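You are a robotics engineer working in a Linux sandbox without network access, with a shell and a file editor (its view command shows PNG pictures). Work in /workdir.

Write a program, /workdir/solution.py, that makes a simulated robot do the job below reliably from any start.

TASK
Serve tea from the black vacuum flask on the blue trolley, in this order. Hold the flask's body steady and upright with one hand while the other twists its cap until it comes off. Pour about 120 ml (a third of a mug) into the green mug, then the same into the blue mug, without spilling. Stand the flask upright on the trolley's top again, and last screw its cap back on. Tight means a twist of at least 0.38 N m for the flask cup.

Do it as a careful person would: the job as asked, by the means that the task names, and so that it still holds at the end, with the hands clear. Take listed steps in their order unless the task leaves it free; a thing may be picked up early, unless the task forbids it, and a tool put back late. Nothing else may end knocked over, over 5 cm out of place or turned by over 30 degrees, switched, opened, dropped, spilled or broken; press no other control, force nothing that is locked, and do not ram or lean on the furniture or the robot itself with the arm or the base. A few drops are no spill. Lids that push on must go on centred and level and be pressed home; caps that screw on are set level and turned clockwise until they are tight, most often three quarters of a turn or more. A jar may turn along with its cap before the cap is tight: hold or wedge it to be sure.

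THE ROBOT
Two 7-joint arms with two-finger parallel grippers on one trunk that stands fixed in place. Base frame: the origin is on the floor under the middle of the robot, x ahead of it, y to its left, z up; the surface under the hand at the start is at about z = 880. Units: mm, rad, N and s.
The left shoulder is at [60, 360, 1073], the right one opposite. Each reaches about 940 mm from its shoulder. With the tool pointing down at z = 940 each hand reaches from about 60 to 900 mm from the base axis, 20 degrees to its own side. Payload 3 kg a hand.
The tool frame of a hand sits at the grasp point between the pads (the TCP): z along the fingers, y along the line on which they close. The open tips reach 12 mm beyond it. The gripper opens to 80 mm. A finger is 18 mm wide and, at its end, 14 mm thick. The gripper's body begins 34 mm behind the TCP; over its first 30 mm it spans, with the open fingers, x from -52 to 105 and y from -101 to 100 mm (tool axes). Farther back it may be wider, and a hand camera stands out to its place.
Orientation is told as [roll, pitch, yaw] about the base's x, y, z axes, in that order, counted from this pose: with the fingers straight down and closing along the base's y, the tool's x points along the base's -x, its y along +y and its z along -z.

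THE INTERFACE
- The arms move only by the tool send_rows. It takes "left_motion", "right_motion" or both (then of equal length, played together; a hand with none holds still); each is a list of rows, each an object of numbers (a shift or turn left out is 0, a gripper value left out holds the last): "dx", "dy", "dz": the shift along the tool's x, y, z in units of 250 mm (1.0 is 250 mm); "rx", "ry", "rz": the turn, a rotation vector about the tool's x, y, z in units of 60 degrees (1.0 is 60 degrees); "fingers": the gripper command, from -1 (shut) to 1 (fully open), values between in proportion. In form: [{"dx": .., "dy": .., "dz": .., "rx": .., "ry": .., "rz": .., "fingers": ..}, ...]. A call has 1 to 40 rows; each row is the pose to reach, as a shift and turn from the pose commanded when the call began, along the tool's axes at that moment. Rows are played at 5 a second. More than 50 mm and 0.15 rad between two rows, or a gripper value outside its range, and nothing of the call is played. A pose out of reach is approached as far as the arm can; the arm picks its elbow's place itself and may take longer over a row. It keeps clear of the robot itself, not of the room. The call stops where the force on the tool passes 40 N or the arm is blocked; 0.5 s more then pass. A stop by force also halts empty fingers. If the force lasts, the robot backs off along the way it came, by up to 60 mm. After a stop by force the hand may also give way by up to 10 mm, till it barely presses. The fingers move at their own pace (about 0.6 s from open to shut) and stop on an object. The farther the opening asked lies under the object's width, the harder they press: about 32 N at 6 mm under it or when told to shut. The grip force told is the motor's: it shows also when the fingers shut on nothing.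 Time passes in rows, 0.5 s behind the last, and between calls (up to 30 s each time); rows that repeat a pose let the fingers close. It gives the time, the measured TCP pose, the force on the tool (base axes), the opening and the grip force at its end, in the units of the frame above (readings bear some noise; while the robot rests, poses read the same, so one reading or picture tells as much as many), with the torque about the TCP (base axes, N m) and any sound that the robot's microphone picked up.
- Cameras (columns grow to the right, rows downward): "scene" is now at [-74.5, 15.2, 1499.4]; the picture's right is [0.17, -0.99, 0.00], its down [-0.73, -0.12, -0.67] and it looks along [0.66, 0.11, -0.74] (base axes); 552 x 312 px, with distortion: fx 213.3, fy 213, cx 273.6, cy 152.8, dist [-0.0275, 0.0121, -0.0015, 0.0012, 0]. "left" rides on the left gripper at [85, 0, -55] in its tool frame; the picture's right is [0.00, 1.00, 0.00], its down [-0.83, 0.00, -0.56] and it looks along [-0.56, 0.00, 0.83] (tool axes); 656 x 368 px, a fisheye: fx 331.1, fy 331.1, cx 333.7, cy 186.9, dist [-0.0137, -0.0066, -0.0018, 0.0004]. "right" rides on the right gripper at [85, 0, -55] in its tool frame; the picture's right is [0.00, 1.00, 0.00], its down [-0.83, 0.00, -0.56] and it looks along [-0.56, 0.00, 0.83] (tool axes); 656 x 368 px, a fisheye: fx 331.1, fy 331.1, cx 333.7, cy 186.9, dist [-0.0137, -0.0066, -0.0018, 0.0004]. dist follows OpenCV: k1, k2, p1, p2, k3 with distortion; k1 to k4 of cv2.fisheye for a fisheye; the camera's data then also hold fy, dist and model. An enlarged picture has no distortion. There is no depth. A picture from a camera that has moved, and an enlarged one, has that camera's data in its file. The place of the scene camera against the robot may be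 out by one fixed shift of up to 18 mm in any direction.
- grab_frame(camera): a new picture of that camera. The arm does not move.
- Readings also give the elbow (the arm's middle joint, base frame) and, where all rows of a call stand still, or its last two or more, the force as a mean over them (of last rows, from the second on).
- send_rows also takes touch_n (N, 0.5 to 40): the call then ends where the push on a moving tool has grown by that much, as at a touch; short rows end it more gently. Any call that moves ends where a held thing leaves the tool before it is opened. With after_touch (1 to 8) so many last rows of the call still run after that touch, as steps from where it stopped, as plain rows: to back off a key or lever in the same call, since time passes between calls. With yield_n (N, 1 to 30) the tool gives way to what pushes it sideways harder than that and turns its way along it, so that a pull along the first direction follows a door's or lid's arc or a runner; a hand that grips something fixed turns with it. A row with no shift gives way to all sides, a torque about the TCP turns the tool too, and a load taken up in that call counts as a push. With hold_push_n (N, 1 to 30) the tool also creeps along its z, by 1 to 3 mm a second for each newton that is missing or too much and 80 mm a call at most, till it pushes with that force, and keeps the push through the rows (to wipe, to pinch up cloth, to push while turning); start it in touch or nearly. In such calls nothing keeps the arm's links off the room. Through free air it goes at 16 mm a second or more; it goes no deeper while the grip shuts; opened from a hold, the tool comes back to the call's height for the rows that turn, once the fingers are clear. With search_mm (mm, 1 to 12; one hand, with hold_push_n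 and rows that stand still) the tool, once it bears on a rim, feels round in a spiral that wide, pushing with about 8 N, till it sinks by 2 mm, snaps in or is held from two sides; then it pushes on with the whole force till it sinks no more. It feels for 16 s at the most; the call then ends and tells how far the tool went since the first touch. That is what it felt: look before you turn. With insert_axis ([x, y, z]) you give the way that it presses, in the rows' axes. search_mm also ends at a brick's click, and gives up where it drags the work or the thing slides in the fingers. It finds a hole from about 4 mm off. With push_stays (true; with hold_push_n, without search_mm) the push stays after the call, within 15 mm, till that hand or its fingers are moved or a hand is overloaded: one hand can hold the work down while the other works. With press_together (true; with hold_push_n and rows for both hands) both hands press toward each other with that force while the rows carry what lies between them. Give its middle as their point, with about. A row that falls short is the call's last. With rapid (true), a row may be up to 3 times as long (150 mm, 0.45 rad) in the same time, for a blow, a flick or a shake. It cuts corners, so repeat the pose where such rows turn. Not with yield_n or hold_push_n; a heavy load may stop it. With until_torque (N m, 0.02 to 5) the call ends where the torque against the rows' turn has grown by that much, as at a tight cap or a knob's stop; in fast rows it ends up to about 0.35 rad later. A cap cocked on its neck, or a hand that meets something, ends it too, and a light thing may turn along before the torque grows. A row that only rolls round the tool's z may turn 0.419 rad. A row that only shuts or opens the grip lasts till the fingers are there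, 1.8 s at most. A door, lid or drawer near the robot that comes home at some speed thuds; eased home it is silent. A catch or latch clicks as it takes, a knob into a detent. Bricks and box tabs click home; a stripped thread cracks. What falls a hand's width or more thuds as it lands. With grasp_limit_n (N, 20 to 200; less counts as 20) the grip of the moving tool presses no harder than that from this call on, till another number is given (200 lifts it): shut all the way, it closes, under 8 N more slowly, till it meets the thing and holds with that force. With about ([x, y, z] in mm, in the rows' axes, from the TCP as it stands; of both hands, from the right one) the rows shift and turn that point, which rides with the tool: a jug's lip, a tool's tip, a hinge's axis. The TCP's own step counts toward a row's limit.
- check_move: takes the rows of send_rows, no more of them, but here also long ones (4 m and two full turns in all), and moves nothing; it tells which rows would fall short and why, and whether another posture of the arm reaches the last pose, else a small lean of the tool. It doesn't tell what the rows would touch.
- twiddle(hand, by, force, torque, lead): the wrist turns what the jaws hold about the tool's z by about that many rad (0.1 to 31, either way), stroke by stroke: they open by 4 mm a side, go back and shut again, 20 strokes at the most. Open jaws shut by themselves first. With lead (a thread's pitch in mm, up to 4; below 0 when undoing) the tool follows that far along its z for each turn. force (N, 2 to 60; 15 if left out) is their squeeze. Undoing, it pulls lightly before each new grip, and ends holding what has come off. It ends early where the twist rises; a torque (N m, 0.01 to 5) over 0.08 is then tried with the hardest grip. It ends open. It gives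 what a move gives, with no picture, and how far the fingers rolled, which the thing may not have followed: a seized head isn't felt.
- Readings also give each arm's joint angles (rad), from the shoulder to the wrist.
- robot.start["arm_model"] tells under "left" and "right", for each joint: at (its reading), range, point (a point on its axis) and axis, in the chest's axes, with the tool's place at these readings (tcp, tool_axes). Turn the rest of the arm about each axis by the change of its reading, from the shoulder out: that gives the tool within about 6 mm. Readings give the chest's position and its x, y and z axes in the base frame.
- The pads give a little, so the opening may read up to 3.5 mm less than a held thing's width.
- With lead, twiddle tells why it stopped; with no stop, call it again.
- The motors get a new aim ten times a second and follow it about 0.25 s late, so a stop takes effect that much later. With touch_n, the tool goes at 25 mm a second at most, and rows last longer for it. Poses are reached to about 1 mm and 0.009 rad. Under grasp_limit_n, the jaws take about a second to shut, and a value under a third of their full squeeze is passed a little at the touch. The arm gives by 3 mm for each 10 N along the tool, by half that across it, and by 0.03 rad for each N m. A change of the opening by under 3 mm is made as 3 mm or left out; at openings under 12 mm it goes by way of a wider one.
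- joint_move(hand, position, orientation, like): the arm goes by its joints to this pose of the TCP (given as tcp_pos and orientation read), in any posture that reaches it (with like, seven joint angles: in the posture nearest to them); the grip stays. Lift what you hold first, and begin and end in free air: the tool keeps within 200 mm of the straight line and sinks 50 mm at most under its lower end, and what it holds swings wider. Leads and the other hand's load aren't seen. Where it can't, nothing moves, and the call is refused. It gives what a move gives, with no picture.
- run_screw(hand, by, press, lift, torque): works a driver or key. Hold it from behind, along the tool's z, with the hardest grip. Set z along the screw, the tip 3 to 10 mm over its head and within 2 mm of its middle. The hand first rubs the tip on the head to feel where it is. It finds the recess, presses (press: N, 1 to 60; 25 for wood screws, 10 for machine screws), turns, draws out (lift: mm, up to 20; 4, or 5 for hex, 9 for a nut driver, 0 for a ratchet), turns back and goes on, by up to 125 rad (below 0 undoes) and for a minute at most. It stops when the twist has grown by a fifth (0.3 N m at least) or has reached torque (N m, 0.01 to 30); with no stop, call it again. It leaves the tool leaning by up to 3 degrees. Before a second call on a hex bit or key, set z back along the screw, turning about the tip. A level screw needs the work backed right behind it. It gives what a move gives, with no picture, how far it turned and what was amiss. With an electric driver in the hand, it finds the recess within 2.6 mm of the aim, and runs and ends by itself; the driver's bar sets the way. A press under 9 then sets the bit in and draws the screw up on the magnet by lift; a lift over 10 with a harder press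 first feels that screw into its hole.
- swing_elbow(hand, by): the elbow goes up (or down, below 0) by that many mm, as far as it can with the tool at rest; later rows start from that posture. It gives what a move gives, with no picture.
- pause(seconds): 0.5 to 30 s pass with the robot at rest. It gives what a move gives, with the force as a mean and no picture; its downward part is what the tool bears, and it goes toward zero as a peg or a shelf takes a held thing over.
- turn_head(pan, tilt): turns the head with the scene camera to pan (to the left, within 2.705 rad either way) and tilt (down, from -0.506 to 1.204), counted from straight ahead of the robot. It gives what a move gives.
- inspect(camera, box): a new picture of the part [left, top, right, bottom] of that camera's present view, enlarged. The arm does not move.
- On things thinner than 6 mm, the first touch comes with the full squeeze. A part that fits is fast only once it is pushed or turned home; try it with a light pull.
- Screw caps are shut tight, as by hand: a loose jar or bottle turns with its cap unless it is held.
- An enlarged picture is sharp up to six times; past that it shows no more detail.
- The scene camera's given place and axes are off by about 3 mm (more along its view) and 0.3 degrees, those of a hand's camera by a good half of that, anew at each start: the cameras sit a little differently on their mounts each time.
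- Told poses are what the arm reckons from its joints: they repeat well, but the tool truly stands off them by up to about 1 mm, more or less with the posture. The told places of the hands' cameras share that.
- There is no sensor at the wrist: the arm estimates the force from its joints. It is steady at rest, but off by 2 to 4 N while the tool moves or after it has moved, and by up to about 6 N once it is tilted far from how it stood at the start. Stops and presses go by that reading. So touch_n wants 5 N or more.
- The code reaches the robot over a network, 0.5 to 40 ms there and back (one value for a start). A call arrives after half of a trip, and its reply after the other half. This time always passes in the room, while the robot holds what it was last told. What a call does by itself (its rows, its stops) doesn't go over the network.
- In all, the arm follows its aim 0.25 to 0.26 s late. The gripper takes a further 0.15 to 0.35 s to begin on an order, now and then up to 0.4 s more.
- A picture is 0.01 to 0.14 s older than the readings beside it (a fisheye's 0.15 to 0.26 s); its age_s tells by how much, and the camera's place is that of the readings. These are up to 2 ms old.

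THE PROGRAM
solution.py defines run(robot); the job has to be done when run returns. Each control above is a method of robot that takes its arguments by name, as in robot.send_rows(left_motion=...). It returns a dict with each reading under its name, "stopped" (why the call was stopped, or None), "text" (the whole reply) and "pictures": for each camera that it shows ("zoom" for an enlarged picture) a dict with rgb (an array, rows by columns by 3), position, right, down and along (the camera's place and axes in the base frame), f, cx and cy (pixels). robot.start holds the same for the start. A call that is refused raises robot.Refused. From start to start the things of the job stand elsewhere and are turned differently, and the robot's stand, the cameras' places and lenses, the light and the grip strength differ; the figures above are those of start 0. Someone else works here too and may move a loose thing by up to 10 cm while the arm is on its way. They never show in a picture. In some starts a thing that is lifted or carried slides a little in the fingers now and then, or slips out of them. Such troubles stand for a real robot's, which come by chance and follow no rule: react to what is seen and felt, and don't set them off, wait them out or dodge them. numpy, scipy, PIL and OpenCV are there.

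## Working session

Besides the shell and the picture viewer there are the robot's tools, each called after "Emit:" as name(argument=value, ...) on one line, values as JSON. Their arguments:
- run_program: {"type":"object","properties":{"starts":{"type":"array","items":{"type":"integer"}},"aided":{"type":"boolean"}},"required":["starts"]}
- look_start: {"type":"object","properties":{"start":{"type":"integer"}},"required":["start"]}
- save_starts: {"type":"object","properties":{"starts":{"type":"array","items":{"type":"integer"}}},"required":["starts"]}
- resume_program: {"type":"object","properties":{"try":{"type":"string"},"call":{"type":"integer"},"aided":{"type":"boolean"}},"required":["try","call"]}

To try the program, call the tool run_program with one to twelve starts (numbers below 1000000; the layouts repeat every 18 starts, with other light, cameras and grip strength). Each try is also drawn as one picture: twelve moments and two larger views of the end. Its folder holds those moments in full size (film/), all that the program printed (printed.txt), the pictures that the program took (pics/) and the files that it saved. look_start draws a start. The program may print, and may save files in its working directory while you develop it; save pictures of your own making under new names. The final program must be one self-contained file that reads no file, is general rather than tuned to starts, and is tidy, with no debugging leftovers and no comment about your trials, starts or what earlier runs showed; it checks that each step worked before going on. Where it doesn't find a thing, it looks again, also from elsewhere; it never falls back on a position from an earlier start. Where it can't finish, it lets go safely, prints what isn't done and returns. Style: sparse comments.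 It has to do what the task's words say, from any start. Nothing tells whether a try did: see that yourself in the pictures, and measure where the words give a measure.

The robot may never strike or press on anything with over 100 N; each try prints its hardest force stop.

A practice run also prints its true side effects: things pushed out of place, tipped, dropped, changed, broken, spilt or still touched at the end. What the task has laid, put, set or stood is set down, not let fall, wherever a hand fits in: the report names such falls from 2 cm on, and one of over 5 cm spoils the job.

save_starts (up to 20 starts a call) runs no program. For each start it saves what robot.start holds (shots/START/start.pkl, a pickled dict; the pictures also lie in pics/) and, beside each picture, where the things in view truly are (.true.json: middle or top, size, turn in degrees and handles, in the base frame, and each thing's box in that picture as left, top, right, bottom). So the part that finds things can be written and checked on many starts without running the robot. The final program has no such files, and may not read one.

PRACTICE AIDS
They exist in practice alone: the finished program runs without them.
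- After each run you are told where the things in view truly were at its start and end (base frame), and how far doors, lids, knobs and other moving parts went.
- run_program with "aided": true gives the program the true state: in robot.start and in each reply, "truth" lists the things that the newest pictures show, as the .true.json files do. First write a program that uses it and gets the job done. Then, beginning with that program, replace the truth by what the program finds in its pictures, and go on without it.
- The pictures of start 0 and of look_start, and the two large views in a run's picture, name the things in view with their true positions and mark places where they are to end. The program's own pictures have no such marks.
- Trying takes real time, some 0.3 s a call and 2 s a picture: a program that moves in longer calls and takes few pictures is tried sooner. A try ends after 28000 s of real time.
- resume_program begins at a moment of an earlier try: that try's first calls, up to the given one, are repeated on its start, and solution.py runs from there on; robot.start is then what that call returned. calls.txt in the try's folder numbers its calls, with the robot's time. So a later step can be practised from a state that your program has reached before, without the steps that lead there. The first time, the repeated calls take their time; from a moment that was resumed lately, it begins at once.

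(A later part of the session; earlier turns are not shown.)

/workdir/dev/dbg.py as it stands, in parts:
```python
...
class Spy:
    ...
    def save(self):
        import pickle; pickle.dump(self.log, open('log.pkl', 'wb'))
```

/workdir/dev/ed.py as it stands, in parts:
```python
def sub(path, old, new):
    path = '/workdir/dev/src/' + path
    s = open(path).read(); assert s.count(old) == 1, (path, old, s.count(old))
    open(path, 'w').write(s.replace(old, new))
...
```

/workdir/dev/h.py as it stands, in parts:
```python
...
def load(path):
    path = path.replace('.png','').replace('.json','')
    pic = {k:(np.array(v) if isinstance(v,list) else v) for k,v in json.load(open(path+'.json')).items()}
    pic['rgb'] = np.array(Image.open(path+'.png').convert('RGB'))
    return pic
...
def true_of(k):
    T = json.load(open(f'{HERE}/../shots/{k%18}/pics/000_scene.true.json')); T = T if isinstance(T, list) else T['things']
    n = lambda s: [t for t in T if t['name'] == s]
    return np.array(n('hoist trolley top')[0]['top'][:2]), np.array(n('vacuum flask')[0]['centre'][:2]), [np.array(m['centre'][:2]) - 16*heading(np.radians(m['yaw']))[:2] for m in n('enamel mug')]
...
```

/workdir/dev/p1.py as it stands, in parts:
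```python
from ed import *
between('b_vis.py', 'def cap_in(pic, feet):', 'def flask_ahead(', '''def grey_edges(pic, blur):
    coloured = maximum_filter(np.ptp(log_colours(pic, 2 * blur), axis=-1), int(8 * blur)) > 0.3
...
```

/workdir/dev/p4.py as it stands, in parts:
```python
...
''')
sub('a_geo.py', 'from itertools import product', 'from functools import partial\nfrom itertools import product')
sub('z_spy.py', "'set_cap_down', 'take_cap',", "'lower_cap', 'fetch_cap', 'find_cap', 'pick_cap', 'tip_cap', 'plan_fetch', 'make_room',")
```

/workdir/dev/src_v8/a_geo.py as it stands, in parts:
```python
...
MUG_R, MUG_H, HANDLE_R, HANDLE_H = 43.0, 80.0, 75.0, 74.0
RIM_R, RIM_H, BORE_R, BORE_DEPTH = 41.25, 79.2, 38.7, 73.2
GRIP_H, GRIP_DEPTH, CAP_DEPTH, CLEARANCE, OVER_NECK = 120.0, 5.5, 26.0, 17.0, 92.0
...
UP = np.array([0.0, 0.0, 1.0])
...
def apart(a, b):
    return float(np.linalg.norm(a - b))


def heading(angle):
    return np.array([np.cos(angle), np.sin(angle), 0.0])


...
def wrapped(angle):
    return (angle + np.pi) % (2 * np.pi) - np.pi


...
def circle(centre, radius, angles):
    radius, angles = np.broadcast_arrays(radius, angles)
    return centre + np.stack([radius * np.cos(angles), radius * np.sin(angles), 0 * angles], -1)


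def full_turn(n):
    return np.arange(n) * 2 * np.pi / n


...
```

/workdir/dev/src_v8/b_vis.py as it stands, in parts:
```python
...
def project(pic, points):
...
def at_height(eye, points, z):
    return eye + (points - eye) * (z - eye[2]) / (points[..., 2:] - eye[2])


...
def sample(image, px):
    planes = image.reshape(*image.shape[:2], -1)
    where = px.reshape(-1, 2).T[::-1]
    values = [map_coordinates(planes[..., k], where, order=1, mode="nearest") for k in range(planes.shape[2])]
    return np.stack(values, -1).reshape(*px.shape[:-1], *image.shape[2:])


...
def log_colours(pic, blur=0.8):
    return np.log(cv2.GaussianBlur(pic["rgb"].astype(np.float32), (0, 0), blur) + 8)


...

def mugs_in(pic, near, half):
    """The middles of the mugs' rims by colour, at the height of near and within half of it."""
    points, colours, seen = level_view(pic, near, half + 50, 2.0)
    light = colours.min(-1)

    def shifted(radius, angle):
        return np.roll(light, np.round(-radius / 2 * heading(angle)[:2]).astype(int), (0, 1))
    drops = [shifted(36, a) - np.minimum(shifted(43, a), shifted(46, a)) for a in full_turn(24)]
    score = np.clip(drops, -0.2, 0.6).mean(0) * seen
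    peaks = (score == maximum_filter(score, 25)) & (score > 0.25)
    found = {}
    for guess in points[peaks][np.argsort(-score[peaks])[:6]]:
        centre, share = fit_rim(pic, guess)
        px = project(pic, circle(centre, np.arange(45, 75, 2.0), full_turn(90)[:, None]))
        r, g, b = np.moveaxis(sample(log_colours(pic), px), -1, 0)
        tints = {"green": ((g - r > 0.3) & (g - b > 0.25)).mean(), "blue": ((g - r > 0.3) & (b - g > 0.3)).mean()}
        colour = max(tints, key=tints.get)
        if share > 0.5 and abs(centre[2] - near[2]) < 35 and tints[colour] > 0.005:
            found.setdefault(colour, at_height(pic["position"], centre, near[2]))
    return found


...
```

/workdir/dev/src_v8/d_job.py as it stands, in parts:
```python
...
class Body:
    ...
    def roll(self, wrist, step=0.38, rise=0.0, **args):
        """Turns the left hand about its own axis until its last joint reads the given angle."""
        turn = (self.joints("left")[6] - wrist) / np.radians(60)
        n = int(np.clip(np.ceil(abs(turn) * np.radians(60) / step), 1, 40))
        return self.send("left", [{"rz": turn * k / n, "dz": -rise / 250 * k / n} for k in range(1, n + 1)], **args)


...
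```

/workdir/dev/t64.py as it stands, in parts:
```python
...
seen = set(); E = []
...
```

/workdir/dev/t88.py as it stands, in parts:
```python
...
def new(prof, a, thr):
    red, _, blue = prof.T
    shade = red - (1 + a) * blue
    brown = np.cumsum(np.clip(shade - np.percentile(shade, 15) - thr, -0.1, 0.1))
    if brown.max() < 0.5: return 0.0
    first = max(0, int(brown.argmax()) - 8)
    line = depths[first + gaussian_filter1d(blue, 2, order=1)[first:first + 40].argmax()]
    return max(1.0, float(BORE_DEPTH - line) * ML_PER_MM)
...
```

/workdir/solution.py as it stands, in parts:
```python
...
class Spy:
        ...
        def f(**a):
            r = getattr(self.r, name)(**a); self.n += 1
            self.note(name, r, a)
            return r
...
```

```bash
cd /workdir; cp dev/final_v8.py solution.py; cat dev/t83.py dev/t84.py; cat > dev/seq.py <<'EOF'
import sys, glob, re, os
for d in sorted(glob.glob(f'/workdir/runs/{sys.argv[1]}_start*'), key=lambda s: int(s.split('start')[1])):
    fs = sorted(glob.glob(d + '/pics/*.png'), key=lambda f: int(os.path.basename(f).split('_')[0]))
    s = ''.join({'left': 'L', 'right': 'r', 'scene': 'S', 'zoom': 'z'}[f[:-4].split('_')[-1]] for f in fs)[3:]
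    s = re.sub(r'L(z[zr]*z){1}(?<=.{14})', lambda m: 'L<pour>' if len(m.group(0)) > 20 else m.group(0), s)
    s = re.sub(r'r{4,}', 'r*', s)
    calls = [l.split() for l in open(d + '/calls.txt') if l[0].isdigit()]
    ones = [b[0] for a, b, c in zip(calls, calls[1:], calls[2:]) if b[3] == 'pause' and float(b[1]) - float(a[1]) > 1.35 and c[3] != 'grab_frame']
    print(d.split('/')[-1], s, 'left the tool at', ones)
EOF
python3 dev/seq.py 044; for r in 036 037 038 039; do python3 dev/seq.py $r | grep -v '\[\]$'; done
```

```text
from h import *
from multiprocessing import Pool
far = (np.array([0., 0, -5000]), np.eye(3))
def halfway(pic, rim):
    """Level from where plain (not log) brightness is half way between tea and wall: not shifted by blur."""
    eye = pic['position']; angles = bearing_of(rim - eye) + np.linspace(-0.6, 0.6, 41)
    depths = np.arange(75, 15, -0.1)
    wall = circle(rim, BORE_R, angles) - depths[:, None, None] * UP
    b = np.median(sample(pic['rgb'].astype(np.float32)[..., 2], project(pic, wall)), axis=1)
    k = gaussian_filter1d(b, 12, order=1).argmax()
    w = int(10 * 2.5 * apart(rim, eye) / pic['f'] / 0.5)
    lo, hi = b[max(0, k - w - 10)], b[min(len(b) - 1, k + w + 10)]
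    j = max(0, k - w - 10) + np.argmax(b[max(0, k - w - 10):] > (lo + hi) / 2)
    return (BORE_DEPTH - depths[j]) * ML_PER_MM
def shrunk(pic, k):
    p = dict(pic); h, w = pic['rgb'].shape[:2]
    p['rgb'] = cv2.GaussianBlur(cv2.resize(pic['rgb'], (w // k, h // k), interpolation=cv2.INTER_AREA), (0, 0), 0.6)
    sx, sy = (w // k) / w, (h // k) / h
    p['fy'] = pic.get('fy', pic['f']) * sy; p['f'] = pic['f'] * sx; p['cx'] = (pic['cx'] + .5) * sx - .5; p['cy'] = (pic['cy'] + .5) * sy - .5
    return p
def one(a):
    run, s = a
    d = f'/workdir/runs/{run}_start{s}/pics'
    fs = sorted(f for f in os.listdir(d) if f.endswith('.png'))
    groups, cur = [], []
    for f in fs:
        if f.endswith('_left.png'): groups.append(cur); cur = []
        elif f.endswith('_zoom.png'): cur.append(f)
    groups.append(cur)
    pours = [g for g in groups if len(g) > 8]
    centre = true_of(s)[0]; rows = []
    look = [f for f in fs if f > pours[-1][-1] and f.endswith('_left.png')]
    for c, g, line in zip(COLOURS, pours, open(f'{d}/../printed.txt').read().split('\n')):
        z0, z = load(f'{d}/{g[0]}'), load(f'{d}/{g[-1]}')
        mid = z0['position'] + z0['along'] * 300 + z0['right'] * 300 * (z0['rgb'].shape[1] / 2 - z0['cx']) / z0['f'] + z0['down'] * 300 * (z0['rgb'].shape[0] / 2 - z0['cy']) / z0['f']
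        rim = at_height(z0['position'], mid, 883 + 77); rim[2] = 883 + RIM_H
        for _ in range(2): rim, share = fit_rim(z0, rim)
        near_log, near_lin = tea_in(z, rim, far), halfway(z, rim)
        small = shrunk(z, 6); small_log = tea_in(small, rim, far)
        logs, lins, odd = [], [], []
        for f in look:
            pic = load(f'{d}/{f}')
            r = mugs_in(pic, np.r_[centre, 883 + RIM_H], 310).get(c)
            if r is None: continue
            r2, sh = fit_rim(pic, r); v = tea_in(pic, r2, far)
            if v is None or sh < 0.7: continue
            slope = np.degrees(np.arcsin(unit(pic['position'] - r)[2]))
            if 30 < v < 250: logs.append(v); lins.append(halfway(pic, r2))
            else: odd.append((f, round(v), round(slope)))
        rows.append((s, c, float(line.split()[-2]), near_log, near_lin, small_log, np.mean(logs) if logs else np.nan, np.mean(lins) if lins else np.nan, odd))
    return rows
jobs = [("037", s) for s in range(118, 130)] + [("030", s) for s in range(100, 112)]
rows = sum(Pool(6).map(one, jobs), [])
print('start mug printed | close log, close halfway, close shrunk log | far log, far halfway')
for r in rows: print(r[0], r[1].ljust(5), *[('%5.0f' % v if v is not None else ' None') for v in r[2:8]], r[8])
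A = np.array([[np.nan if v is None else v for v in r[2:8]] for r in rows], float)
print('median', np.nanmedian(A, 0), 'min', np.nanmin(A, 0), 'max', np.nanmax(A, 0))
from h import *
out = []
for s in range(118, 130):
    d = f'/workdir/runs/037_start{s}/pics'
    groups, cur = [], []
    for f in sorted(f for f in os.listdir(d) if f.endswith('.png')):
        if f.endswith('_left.png'): groups.append(cur); cur = []
        elif f.endswith('_zoom.png'): cur.append(f)
    groups.append(cur)
    out += [f'{d}/{g[-1]}' for g in groups if len(g) > 8]
print(' '.join(out))
044_start142 SLzzLSzLrrrLr*Lr*LrrLLzLzr*Lzr*L<pour>r*Lzr*Lzr*L<pour>r*Lzr*LzrrLzLzLzLzLLLLLr left the tool at ['453']
044_start143 SLzzLSzLrrrLLzLzr*Lzr*L<pour>r*Lzr*Lzr*L<pour>r*Lzr*LzrrLzLzLLLLLr left the tool at []
044_start144 SLzzLSzLrrrLr*LrrLLzLzr*Lzr*L<pour>r*Lzr*Lzr*L<pour>r*Lzr*LzLzrrLzrrLzLzLLLLLr left the tool at []
044_start145 SLzzLSzLrrrLLzLzr*Lzr*L<pour>r*Lzr*Lzr*L<pour>r*Lzr*LzrrLzLzLLzLzr*LzrrLzr left the tool at ['52', '365']
044_start146 SLzzLSzLrLrrrLLzLzr*Lzr*L<pour>r*Lzr*Lzr*L<pour>r*Lzr*LzrrLzLzLLLLLr left the tool at []
044_start147 SLzzLSzLrrrLLzLzr*Lzr*L<pour>r*Lzr*Lzr*L<pour>r*Lzr*LzrrLzLzLLLLLLr left the tool at []
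044_start148 SLzzLSzLrrrLLzLzr*Lzr*L<pour>r*Lzr*Lzr*L<pour>r*Lzr*LzrrLzLzLLLLLLr left the tool at []
044_start149 SLzzLSzLrrrLLzLzr*Lzr*L<pour>r*Lzr*Lzr*L<pour>r*Lzr*LzrrLzLzLLLLLLLLr left the tool at []
044_start150 SLzzLSzLrrrLLzLzr*Lzr*L<pour>r*Lzr*Lzr*L<pour>r*LzLr*LzrrLzLzLLLLLLLr left the tool at []
044_start151 SLzzLSzLrrrLr*LrrLLzLzr*Lzr*L<pour>r*Lzr*Lzr*L<pour>r*Lzr*LzrrLzLzLLLLLLLr left the tool at []
044_start152 SLzzLSzLrrrLLzLzr*Lzr*L<pour>r*Lzr*Lzr*L<pour>r*Lzr*LzrrLzLzLLLLLLr left the tool at []
044_start153 SLzzLSzLrrrLLzLzr*Lzr*L<pour>r*Lzr*Lzr*L<pour>r*Lzr*LzrrLzLzLLLLLr left the tool at []
036_start2 SLzzLSzLrrrLLLzzzLzzzLzzzLzzzLzzzLLLzLzLzr left the tool at ['49']
039_start130 SLzzLSzLrrrLLzLzr*Lzr*L<pour>r*Lzr*Lzr*L<pour>r*Lzr*LzrrLzLzLzLzLLzzzLzzzLzzzLzzzLzzzLLzzzrrrLzzzrrLzzzLzzzLzzzLzzzLzzzLr left the tool at ['389', '411', '416']
039_start133 SLzzLSzLrrrLr*LrrLLLzLzr*Lzr*L<pour>r*Lzr*Lzr*L<pour>r*Lzr*LzrrLzLzr left the tool at ['92']
```

```bash
cd /workdir; for r in 020 021 022 023 024 025 026 027 028 029 030 031 032 033 034 035 038 043; do python3 dev/seq.py $r 2>/dev/null | grep -v '\[\]$' | cut -c1-60,200-; done; ls runs | cut -c1-3 | uniq -c | tr '\n' ' '; sed -n 445,462p runs/044_start142/calls.txt; sed -n 84,96p runs/039_start133/calls.txt
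```

```text
020_start8 SS left the tool at ['140']
022_start19 SLzzLSzLrrrLLrLL<pour>LrLL<pour>LrLrrLLr left th
022_start20 SLzzLSzLrLrrrLLrLL<pour>LrLL<pour>LrLrrLLLLLLLLL
022_start22 SLzzLSzLrrrLLrLL<pour>LrLL<pour>LrLrrLLr left th
022_start23 SLzzLSzLrrrLLrLL<pour>LrLL<pour>LrLrrLLr left th
022_start25 SLzzLSzLrrrLLrLL<pour>LrLL<pour>LrLrrLLr left th
022_start27 SLzzLSzLrrrLLrLL<pour>LrLL<pour>LrLrrLLr left th
022_start28 SLzzLSzLrrrLrLrrLLrLL<pour>LrLL<pour>LrLrrLLr le
022_start29 SLzzLSzLrrrLLrLL<pour>LrLL<pour>LrLrrLLr left th
022_start30 SLzzLSzLrrrLLrLL<pour>LrLL<pour>LrLrrLLr left th
022_start31 SLzzLSzLrrrLLrLL<pour>LrLL<pour>LrLrrLLr left th
022_start32 SLzzLSzLrrrLLrLL<pour>LrLL<pour>LrLrrLLr left th
022_start33 SLzzLSzLrrrLLrLL<pour>LrLL<pour>LrLrrLLr left th
024_start14 SLzzLSzLrrrLLLr*LrrLLzL left the tool at ['49']
024_start17 SLzzLSzLrrrLLr*LrrLS left the tool at ['54']
027_start0 SLzzLSzLrrrLr*LrrLLzLzLzLzr left the tool at ['10
027_start1 SLzzLSzLrrrLLzLzLzLzLzLzLzLzLzLzr left the tool a
027_start2 SLzzLSzLrLrrrLLLzLzLzLzLzLzLzLzLzLzr left the too
027_start4 SLzzLSzLrrrLLzLzLzLzLzLzr left the tool at ['83']
027_start5 SLzzLSzLrrrLLzLzLzLzr left the tool at ['71', '74
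027_start7 SLzzLSzLrrrLr*LrrLLzLzLzzzLzzzLzzzLzzzLzzzr left 
027_start9 SLzzLSzLrrrLLzLzLzLzLzLzr left the tool at ['81']
027_start10 SLzzLSzLrrrLr*LrrLLzLzLzLzr*LzrrLzr left the too
027_start11 SLzzLSzLrrrLLzLzLzLzr*LzrrLzr left the tool at [
027_start12 SLzzLSzLrrrLLzLzLLLr left the tool at ['71']
027_start13 SLzzLSzLrrrLLzLzLzLzLzLzr left the tool at ['84'
030_start111 SLzzLSzLrrrLLLzLzr*Lzr*L<pour>r*Lzr*Lzr*L<pour>
035_start3 SLzzLSzLrrrLLzLzLzLzLzLzr*LzrrLzLzLzLzr left the 
035_start5 SLzzLSzLrrrLLLzLzLzr left the tool at ['52']
035_start8 SLzzLSzLrrrLLzLzLzLzLzr left the tool at ['84']
043_start3 SLzzLSzLrrrLLzLzLzLLzLzLLLLLzLzLLLLLLLr left the 
043_start12 SLzzLSzLrrrLLzLzLzLLzLzLzLzLLLLLLr left the tool
043_start15 SLzzLSzLrrrLLzLzLzLzLzLLLLzLzLzLzLLLLLLr left th
043_start17 SLzzLSzLrrrLLzLzLzLLzLzLLLLLzLzLzLzLLLLLr left t
      1 002       1 003       1 004       1 005       1 006       1 007       1 008       1 009       1 010      12 011       1 012       1 013       1 014       8 015       1 016       1 017       1 018       4 019       1 020       3 021      12 022       2 023       4 024       2 025      12 026      12 027      12 028      10 029      12 030       6 031       1 032       1 033       1 034      12 035       6 036      12 037       4 038      12 039       1 040       1 041       1 042      12 043      12 044       1 045       1 046 445 323.0 s send_rows
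446 324.1 s pause
447 324.1 s grab_frame
448 324.1 s inspect
449 326.4 s send_rows
450 329.3 s send_rows
451 331.2 s send_rows
452 332.7 s send_rows
453 334.3 s pause
454 335.8 s send_rows
455 337.1 s send_rows
456 338.7 s send_rows
457 342.2 s send_rows
458 343.2 s pause
459 343.3 s grab_frame
460 344.8 s inspect
461 349.4 s send_rows
462 351.1 s send_rows
84 86.0 s send_rows
85 88.7 s send_rows
86 89.4 s send_rows
87 90.7 s send_rows
88 92.3 s send_rows
89 95.4 s send_rows
90 96.3 s send_rows
91 97.9 s send_rows
92 99.4 s pause
93 100.4 s pause
94 100.4 s grab_frame
95 102.1 s send_rows
96 105.4 s send_rows
```

```bash
cd /workdir/dev; cat > p6.py <<'EOF'
from ed import *
sub('b_vis.py', '''def mugs_in(pic, near, half):''', '''def tinted(pic, points):
    """For each mug's colour, which of the points show it."""
    r, g, b = np.moveaxis(sample(log_colours(pic), project(pic, points)), -1, 0)
    return {"green": (g - r > 0.3) & (g - b > 0.25), "blue": (g - r > 0.3) & (b - g > 0.3)}


def mugs_in(pic, near, half):''')
sub('b_vis.py', '''        px = project(pic, circle(centre, np.arange(45, 75, 2.0), full_turn(90)[:, None]))
        r, g, b = np.moveaxis(sample(log_colours(pic), px), -1, 0)
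        tints = {"green": ((g - r > 0.3) & (g - b > 0.25)).mean(), "blue": ((g - r > 0.3) & (b - g > 0.3)).mean()}
        colour = max(tints, key=tints.get)
        if share > 0.5 and abs(centre[2] - near[2]) < 35 and tints[colour] > 0.005:
            found.setdefault(colour, at_height(pic["position"], centre, near[2]))
    return found
''', '''        tints = tinted(pic, circle(centre, np.arange(45, 75, 2.0), full_turn(90)[:, None]))
        colour = max(tints, key=lambda name: tints[name].mean())
        if share > 0.5 and abs(centre[2] - near[2]) < 35 and tints[colour].mean() > 0.005:
            found.setdefault(colour, at_height(pic["position"], centre, near[2]))
    return found


def handle_in(pic, rim, colour):
    """The direction in which a mug's handle stands out from all round it, or zero where that is not seen."""
    angles = full_turn(120)
    bows = np.stack([circle(rim - depth * UP, r, angles) for r, depth in HANDLE_BOW])
    shown = tinted(pic, bows)[colour].mean(0)
    score = gaussian_filter1d(shown - np.maximum(np.roll(shown, 8), np.roll(shown, -8)), 1, mode="wrap")
    return heading(angles[score.argmax()])[:2] * (score.max() > 0.5), score.max(), angles[score.argmax()]
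''')
sub('a_geo.py', '''RIM_R, RIM_H,''', '''HANDLE_BOW = [(56, 10), (61, 12), (65, 15), (68, 20), (70, 26)]
RIM_R, RIM_H,''')
EOF
python3 p6.py; cat > t92.py <<'EOF'
from h import *
from multiprocessing import Pool
def one(a):
    run, s = a
    d = f'/workdir/runs/{run}_start{s}/pics'
    fs = sorted(f for f in os.listdir(d) if f.endswith('_left.png'))
    centre, _, mugs = true_of(s)
    T = json.load(open(f'/workdir/shots/{s % 18}/pics/000_scene.true.json'))['things']
    yaws = [np.radians(t['yaw']) for t in T if t['name'] == 'enamel mug']
    p0 = load(f'{d}/{fs[1]}')['position']; rows = []
    look = [f for f in fs[1:] if apart(np.array(json.load(open(f'{d}/{f[:-4]}.json'))['position']), p0) < 15]
    for f in (look[0], look[-1]):
        pic = load(f'{d}/{f}')
        for c, rim in mugs_in(pic, np.r_[centre, 884 + RIM_H], 310).items():
            k = np.argmin([apart(rim[:2], m) for m in mugs])
            _, sc, ang = handle_in(pic, rim, c)
            rows.append((s, f, c, round(sc, 2), round(np.degrees(wrapped(ang - yaws[k])))))
    return rows
jobs = [("044", s) for s in range(142, 154)] + [("039", s) for s in range(130, 142)] + [("037", s) for s in range(118, 130)] + [("030", s) for s in range(100, 112)]
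rows = sum(Pool(2).map(one, jobs), [])
A = np.array([r[3:] for r in rows], float)
for lo, hi in ((-1, .1), (.1, .2), (.2, .3), (.3, .4), (.4, .5), (.5, .7), (.7, 1.1)):
    m = (A[:, 0] >= lo) & (A[:, 0] < hi); print(lo, hi, m.sum(), sorted(A[m, 1].astype(int).tolist()) if m.sum() < 40 else (A[m, 1].min(), A[m, 1].max()))
print([r for r in rows if r[3] < 0.5])
EOF
python3 t92.py
```

```text
-1 0.1 5 [-135, -132, 28, 154, 157]
0.1 0.2 7 [-170, -167, -2, 125, 128, 134, 154]
0.2 0.3 32 [-170, -170, -113, -8, -5, -5, -2, -1, 5, 5, 121, 124, 124, 124, 127, 127, 130, 130, 154, 154, 154, 154, 154, 154, 157, 157, 162, 162, 165, 165, 168, 168]
0.3 0.4 16 [-14, -4, -4, -4, -4, -2, -2, -2, -1, -1, -1, 1, 1, 4, 5, 10]
0.4 0.5 6 [-4, 1, 1, 1, 1, 7]
0.5 0.7 20 [-2, -2, -2, -2, -1, -1, -1, 0, 0, 0, 0, 1, 1, 1, 1, 1, 3, 4, 4, 5]
0.7 1.1 104 (np.float64(-4.0), np.float64(5.0))
[(142, '008_left.png', 'blue', np.float64(0.2), 154), (142, '008_left.png', 'green', np.float64(0.32), -1), (142, '496_left.png', 'blue', np.float64(0.2), 154), (142, '496_left.png', 'green', np.float64(0.38), -1), (144, '008_left.png', 'blue', np.float64(0.14), 134), (146, '008_left.png', 'blue', np.float64(0.2), 165), (146, '436_left.png', 'blue', np.float64(0.27), 168), (147, '008_left.png', 'blue', np.float64(0.2), 154), (147, '414_left.png', 'blue', np.float64(0.2), 157), (148, '008_left.png', 'blue', np.float64(0.2), -5), (148, '399_left.png', 'blue', np.float64(0.15), -2), (149, '008_left.png', 'blue', np.float64(0.35), -4), (149, '403_left.png', 'blue', np.float64(0.38), -4), (150, '008_left.png', 'blue', np.float64(0.08), -132), (151, '008_left.png', 'blue', np.float64(0.19), -170), (151, '446_left.png', 'blue', np.float64(0.18), -167), (153, '008_left.png', 'blue', np.float64(0.44), 1), (153, '396_left.png',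 'blue', np.float64(0.28), -113), (130, '008_left.png', 'blue', np.float64(0.2), -5), (130, '536_left.png', 'blue', np.float64(0.2), -2), (131, '008_left.png', 'blue', np.float64(0.39), -4), (131, '398_left.png', 'blue', np.float64(0.39), -4), (132, '008_left.png', 'blue', np.float64(0.08), -135), (133, '008_left.png', 'blue', np.float64(0.2), -170), (133, '459_left.png', 'blue', np.float64(0.2), -170), (135, '008_left.png', 'blue', np.float64(0.39), -14), (135, '385_left.png', 'blue', np.float64(0.32), -2), (136, '008_left.png', 'blue', np.float64(0.2), 127), (136, '419_left.png', 'blue', np.float64(0.2), 127), (138, '428_left.png', 'blue', np.float64(0.47), 1), (140, '008_left.png', 'blue', np.float64(0.2), 121), (140, '391_left.png', 'blue', np.float64(0.36), 10), (118, '008_left.png', 'blue', np.float64(0.2), 130), (118, '409_left.png', 'blue', np.float64(0.2), 130), (119, '008_left.png', 'blue', np.float64(0.3), -2), (119, '390_left.png', 'blue', np.float64(0.36), 1), (122, '380_left.png', 'blue', np.float64(0.37), 4), (124, '008_left.png', 'green', np.float64(0.28), 5), (124, '008_left.png', 'blue', np.float64(0.2), 154), (124, '439_left.png', 'blue', np.float64(0.2), 154), (124, '439_left.png', 'green', np.float64(0.36), 5), (125, '008_left.png', 'blue', np.float64(0.48), 1), (125, '462_left.png', 'blue', np.float64(0.27), -8), (126, '008_left.png', 'blue', np.float64(0.26), -1), (126, '430_left.png', 'blue', np.float64(0.37), -1), (127, '008_left.png', 'blue', np.float64(0.32), -2), (128, '008_left.png', 'blue', np.float64(0.2), 162), (128, '434_left.png', 'blue', np.float64(0.2), 162), (129, '008_left.png', 'blue', np.float64(0.0), 28), (129, '409_left.png', 'blue', np.float64(0.08), 157), (100, '008_left.png', 'blue', np.float64(0.2), 124), (100, '402_left.png',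 'blue', np.float64(0.2), 124), (101, '008_left.png', 'blue', np.float64(0.4), 7), (101, '404_left.png', 'blue', np.float64(0.39), 1), (104, '008_left.png', 'blue', np.float64(0.2), 124), (106, '008_left.png', 'green', np.float64(0.27), 5), (106, '008_left.png', 'blue', np.float64(0.2), 157), (106, '439_left.png', 'blue', np.float64(0.2), 154), (106, '439_left.png', 'green', np.float64(0.41), -4), (107, '008_left.png', 'blue', np.float64(0.45), 1), (108, '008_left.png', 'blue', np.float64(0.13), 125), (108, '442_left.png', 'blue', np.float64(0.18), 128), (110, '008_left.png', 'blue', np.float64(0.2), 168), (110, '455_left.png', 'blue', np.float64(0.2), 165), (111, '008_left.png', 'blue', np.float64(0.08), 154), (111, '426_left.png', 'blue', np.float64(0.13), 154)]
```

```bash
cd /workdir/dev; cat > t93.py <<'EOF'
from h import *
ims = []
for s in range(142, 154):
    pic = load(f'/workdir/runs/044_start{s}/pics/008_left')
    centre, _, mugs = true_of(s)
    for c, rim in mugs_in(pic, np.r_[centre, 884 + RIM_H], 310).items():
        if c == 'blue':
            u, v = project(pic, rim); im = Image.fromarray(pic['rgb']).crop((int(u - 70), int(v - 70), int(u + 70), int(v + 70))).resize((350, 350), Image.LANCZOS)
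            ImageDraw.Draw(im).text((3, 3), f'{s} {handle_in(pic, rim, c)[1]:.2f}', fill=(255, 255, 0)); ims.append(im)
W = Image.new('RGB', (1400, 1050))
for k, im in enumerate(ims): W.paste(im, (k % 4 * 350, k // 4 * 350))
W.save('/tmp/s2.png')
EOF
python3 t93.py
```

```text
(no output)
```

View /tmp/s2.png

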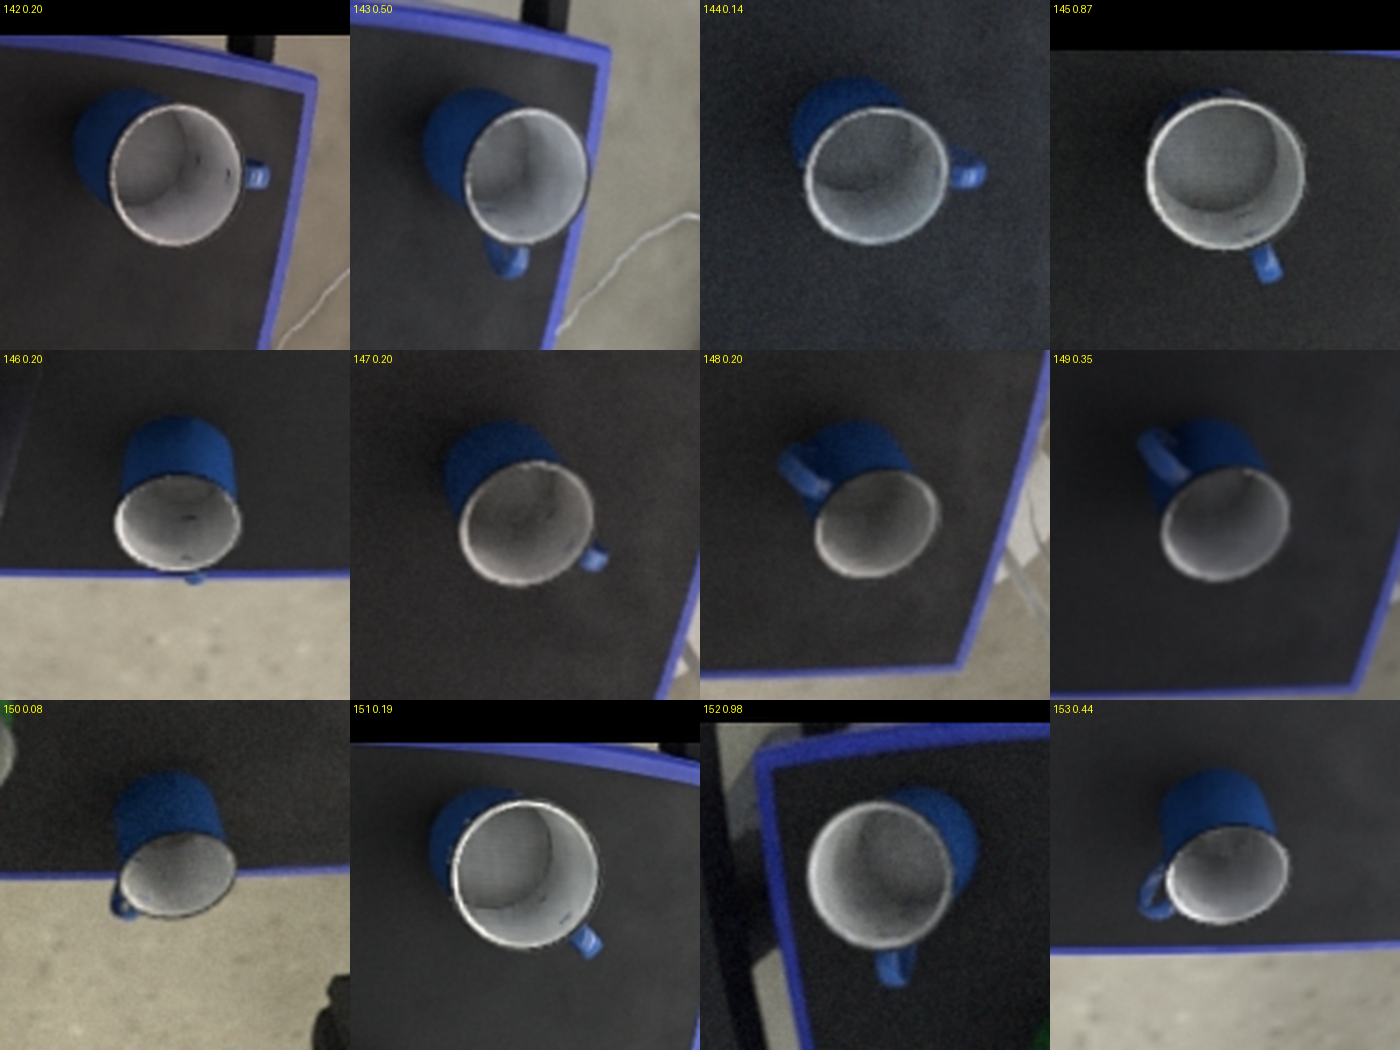

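```bash
cd /workdir/dev; cat > t94.py <<'EOF'
from h import *
data = []
for run, ss in (("044", range(142, 154)), ("039", range(130, 142)), ("037", range(118, 130)), ("030", range(100, 112))):
    for s in ss:
        d = f'/workdir/runs/{run}_start{s}/pics'
        fs = sorted(f for f in os.listdir(d) if f.endswith('.png'))
        zs = [f for f in fs if f.endswith('zoom.png')][:2]; l = [f for f in fs if f.endswith('left.png')][1]
        centre, _, mugs = true_of(s)
        T = json.load(open(f'/workdir/shots/{s % 18}/pics/000_scene.true.json'))['things']
        yaws = [np.radians(t['yaw']) for t in T if t['name'] == 'enamel mug']
        pic = load(f'{d}/{l}')
        for (c, rim), z in zip(mugs_in(pic, np.r_[centre, 884 + RIM_H], 310).items(), zs):
            k = np.argmin([apart(rim[:2], m) for m in mugs])
            data.append((s, c, rim, yaws[k], pic, load(f'{d}/{z}')))
pickle.dump(data, open('/tmp/handles.pkl', 'wb'))
ims = []
for s, c, rim, yaw, pic, z in data[:24:2] + data[1:24:2]:
    im = Image.fromarray(z['rgb']); dr = ImageDraw.Draw(im)
    for r, dep in HANDLE_BOW + [(50, 6), (72, 34), (66, 46)]:
        u, v = project(z, rim - dep * UP + r * heading(yaw)); dr.ellipse((u - 3, v - 3, u + 3, v + 3), fill=(255, 0, 0))
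    ims.append(im.resize((260, 260)))
W = Image.new('RGB', (1560, 1040))
for k, im in enumerate(ims): W.paste(im, (k % 6 * 260, k // 6 * 260))
W.save('/tmp/s2.png')
EOF
python3 t94.py
```

```text
(no output)
```

View /tmp/s2.png

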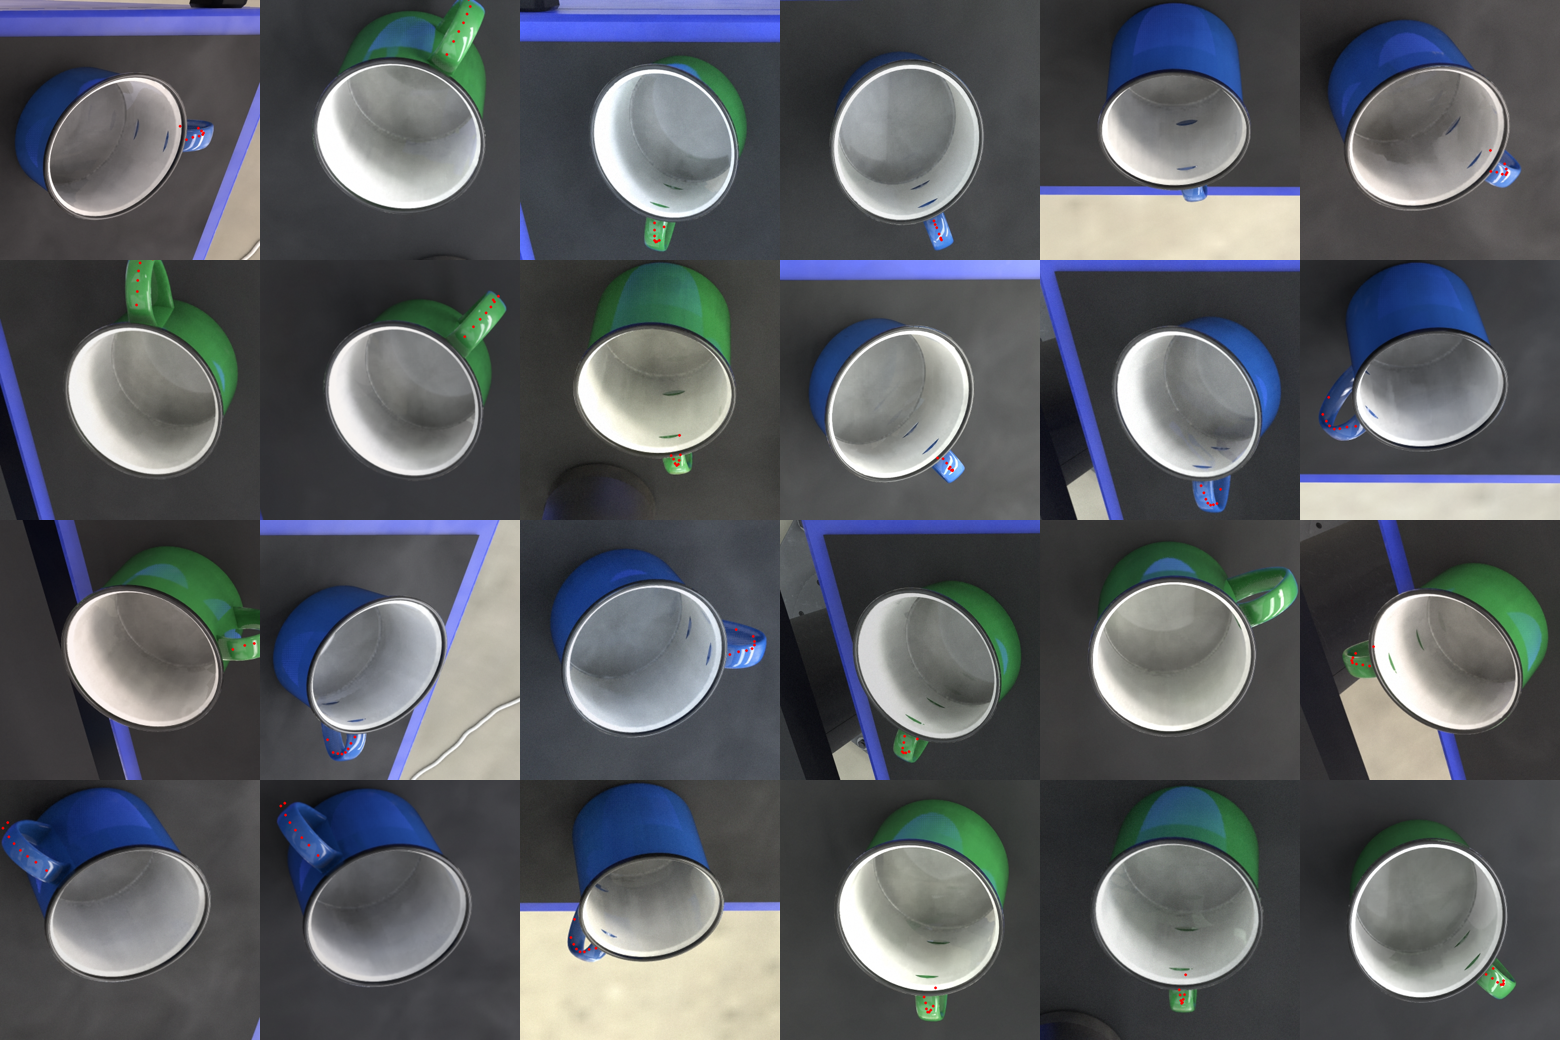

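```bash
cd /workdir/dev; cat > t95.py <<'EOF'
from h import *
data = pickle.load(open('/tmp/handles.pkl', 'rb'))
def tint(pic, points, colour, k):
    r, g, b = np.moveaxis(sample(log_colours(pic), project(pic, points)), -1, 0)
    return (g - r > k) & ((g - b if colour == 'green' else b - g) > k)
def contrast(pic, rim, colour, k, bow, off):
    angles = full_turn(120)
    bows = np.stack([circle(rim - depth * UP, r, angles) for r, depth in bow])
    shown = tint(pic, bows, colour, k).astype(float)
    sc = gaussian_filter1d((shown - np.maximum(np.roll(shown, off, 1), np.roll(shown, -off, 1))).mean(0), 1.5, mode="wrap")
    return sc.max(), angles[sc.argmax()]
def masked(pic, rim, colour, k, bow, off):
    angles = full_turn(120)
    bows = np.stack([circle(rim - depth * UP, r, angles) for r, depth in bow])
    body = np.min([np.linalg.norm(at_height(pic['position'], bows, rim[2] - d)[..., :2] - rim[:2], axis=-1) for d in range(0, 81, 10)], 0) < MUG_R + off
    shown = tint(pic, bows, colour, k) & ~body
    sc = gaussian_filter1d(shown.sum(0) / np.maximum(3, (~body).sum(0)), 1.5, mode="wrap")
    return sc.max(), angles[sc.argmax()]
B1 = [(52, 7), (56, 9), (61, 11), (65, 15), (68, 20), (70, 26)]
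B2 = [(56, 8), (62, 10), (66, 14), (70, 20), (72, 28), (70, 36)]
for f, offs in ((contrast, (6, 8)), (masked, (2, 4))):
  for bow in (B1, B2):
    for k in (0.3, 0.22, 0.17):
      for off in offs:
        A = np.array([(lambda r: (r[0], abs(np.degrees(wrapped(r[1] - yaw)))))(f(pic, rim, c, k, bow, off)) for s, c, rim, yaw, pic, z in data])
        bad = A[A[:, 1] > 12, 0]; worst = bad.max() if len(bad) else 0
        print(f.__name__, bow is B2, k, off, 'bad', len(bad), 'worst bad score %.2f' % worst, 'found above worst+0.15: %.2f' % (A[:, 0] > worst + 0.15).mean(), '>0.4: %.2f' % (A[:, 0] > 0.4).mean(), 'err', A[A[:, 0] > 0.4, 1].max().round())
EOF
python3 t95.py
```

```text
contrast False 0.3 6 bad 18 worst bad score 0.15 found above worst+0.15: 0.66 >0.4: 0.55 err 5.0
contrast False 0.3 8 bad 18 worst bad score 0.27 found above worst+0.15: 0.56 >0.4: 0.57 err 5.0
contrast False 0.22 6 bad 5 worst bad score 0.13 found above worst+0.15: 0.86 >0.4: 0.77 err 7.0
contrast False 0.22 8 bad 7 worst bad score 0.16 found above worst+0.15: 0.84 >0.4: 0.78 err 7.0
contrast False 0.17 6 bad 0 worst bad score 0.00 found above worst+0.15: 0.93 >0.4: 0.77 err 4.0
contrast False 0.17 8 bad 2 worst bad score 0.16 found above worst+0.15: 0.90 >0.4: 0.83 err 5.0
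contrast True 0.3 6 bad 18 worst bad score 0.15 found above worst+0.15: 0.58 >0.4: 0.52 err 4.0
contrast True 0.3 8 bad 21 worst bad score 0.17 found above worst+0.15: 0.58 >0.4: 0.53 err 4.0
contrast True 0.22 6 bad 7 worst bad score 0.15 found above worst+0.15: 0.81 >0.4: 0.74 err 4.0
contrast True 0.22 8 bad 7 worst bad score 0.23 found above worst+0.15: 0.80 >0.4: 0.79 err 4.0
contrast True 0.17 6 bad 4 worst bad score 0.15 found above worst+0.15: 0.93 >0.4: 0.81 err 2.0
contrast True 0.17 8 bad 5 worst bad score 0.28 found above worst+0.15: 0.90 >0.4: 0.90 err 2.0
masked False 0.3 2 bad 8 worst bad score 0.31 found above worst+0.15: 0.64 >0.4: 0.67 err 5.0
masked False 0.3 4 bad 10 worst bad score 0.31 found above worst+0.15: 0.62 >0.4: 0.67 err 5.0
masked False 0.22 2 bad 3 worst bad score 0.12 found above worst+0.15: 0.89 >0.4: 0.83 err 4.0
masked False 0.22 4 bad 4 worst bad score 0.12 found above worst+0.15: 0.88 >0.4: 0.84 err 4.0
masked False 0.17 2 bad 0 worst bad score 0.00 found above worst+0.15: 0.98 >0.4: 0.91 err 4.0
masked False 0.17 4 bad 0 worst bad score 0.00 found above worst+0.15: 0.96 >0.4: 0.90 err 4.0
masked True 0.3 2 bad 11 worst bad score 0.24 found above worst+0.15: 0.60 >0.4: 0.59 err 3.0
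masked True 0.3 4 bad 11 worst bad score 0.24 found above worst+0.15: 0.60 >0.4: 0.59 err 3.0
masked True 0.22 2 bad 2 worst bad score 0.00 found above worst+0.15: 0.90 >0.4: 0.82 err 5.0
masked True 0.22 4 bad 2 worst bad score 0.00 found above worst+0.15: 0.92 >0.4: 0.81 err 5.0
masked True 0.17 2 bad 0 worst bad score 0.00 found above worst+0.15: 0.96 >0.4: 0.94 err 3.0
masked True 0.17 4 bad 0 worst bad score 0.00 found above worst+0.15: 0.96 >0.4: 0.94 err 3.0
```

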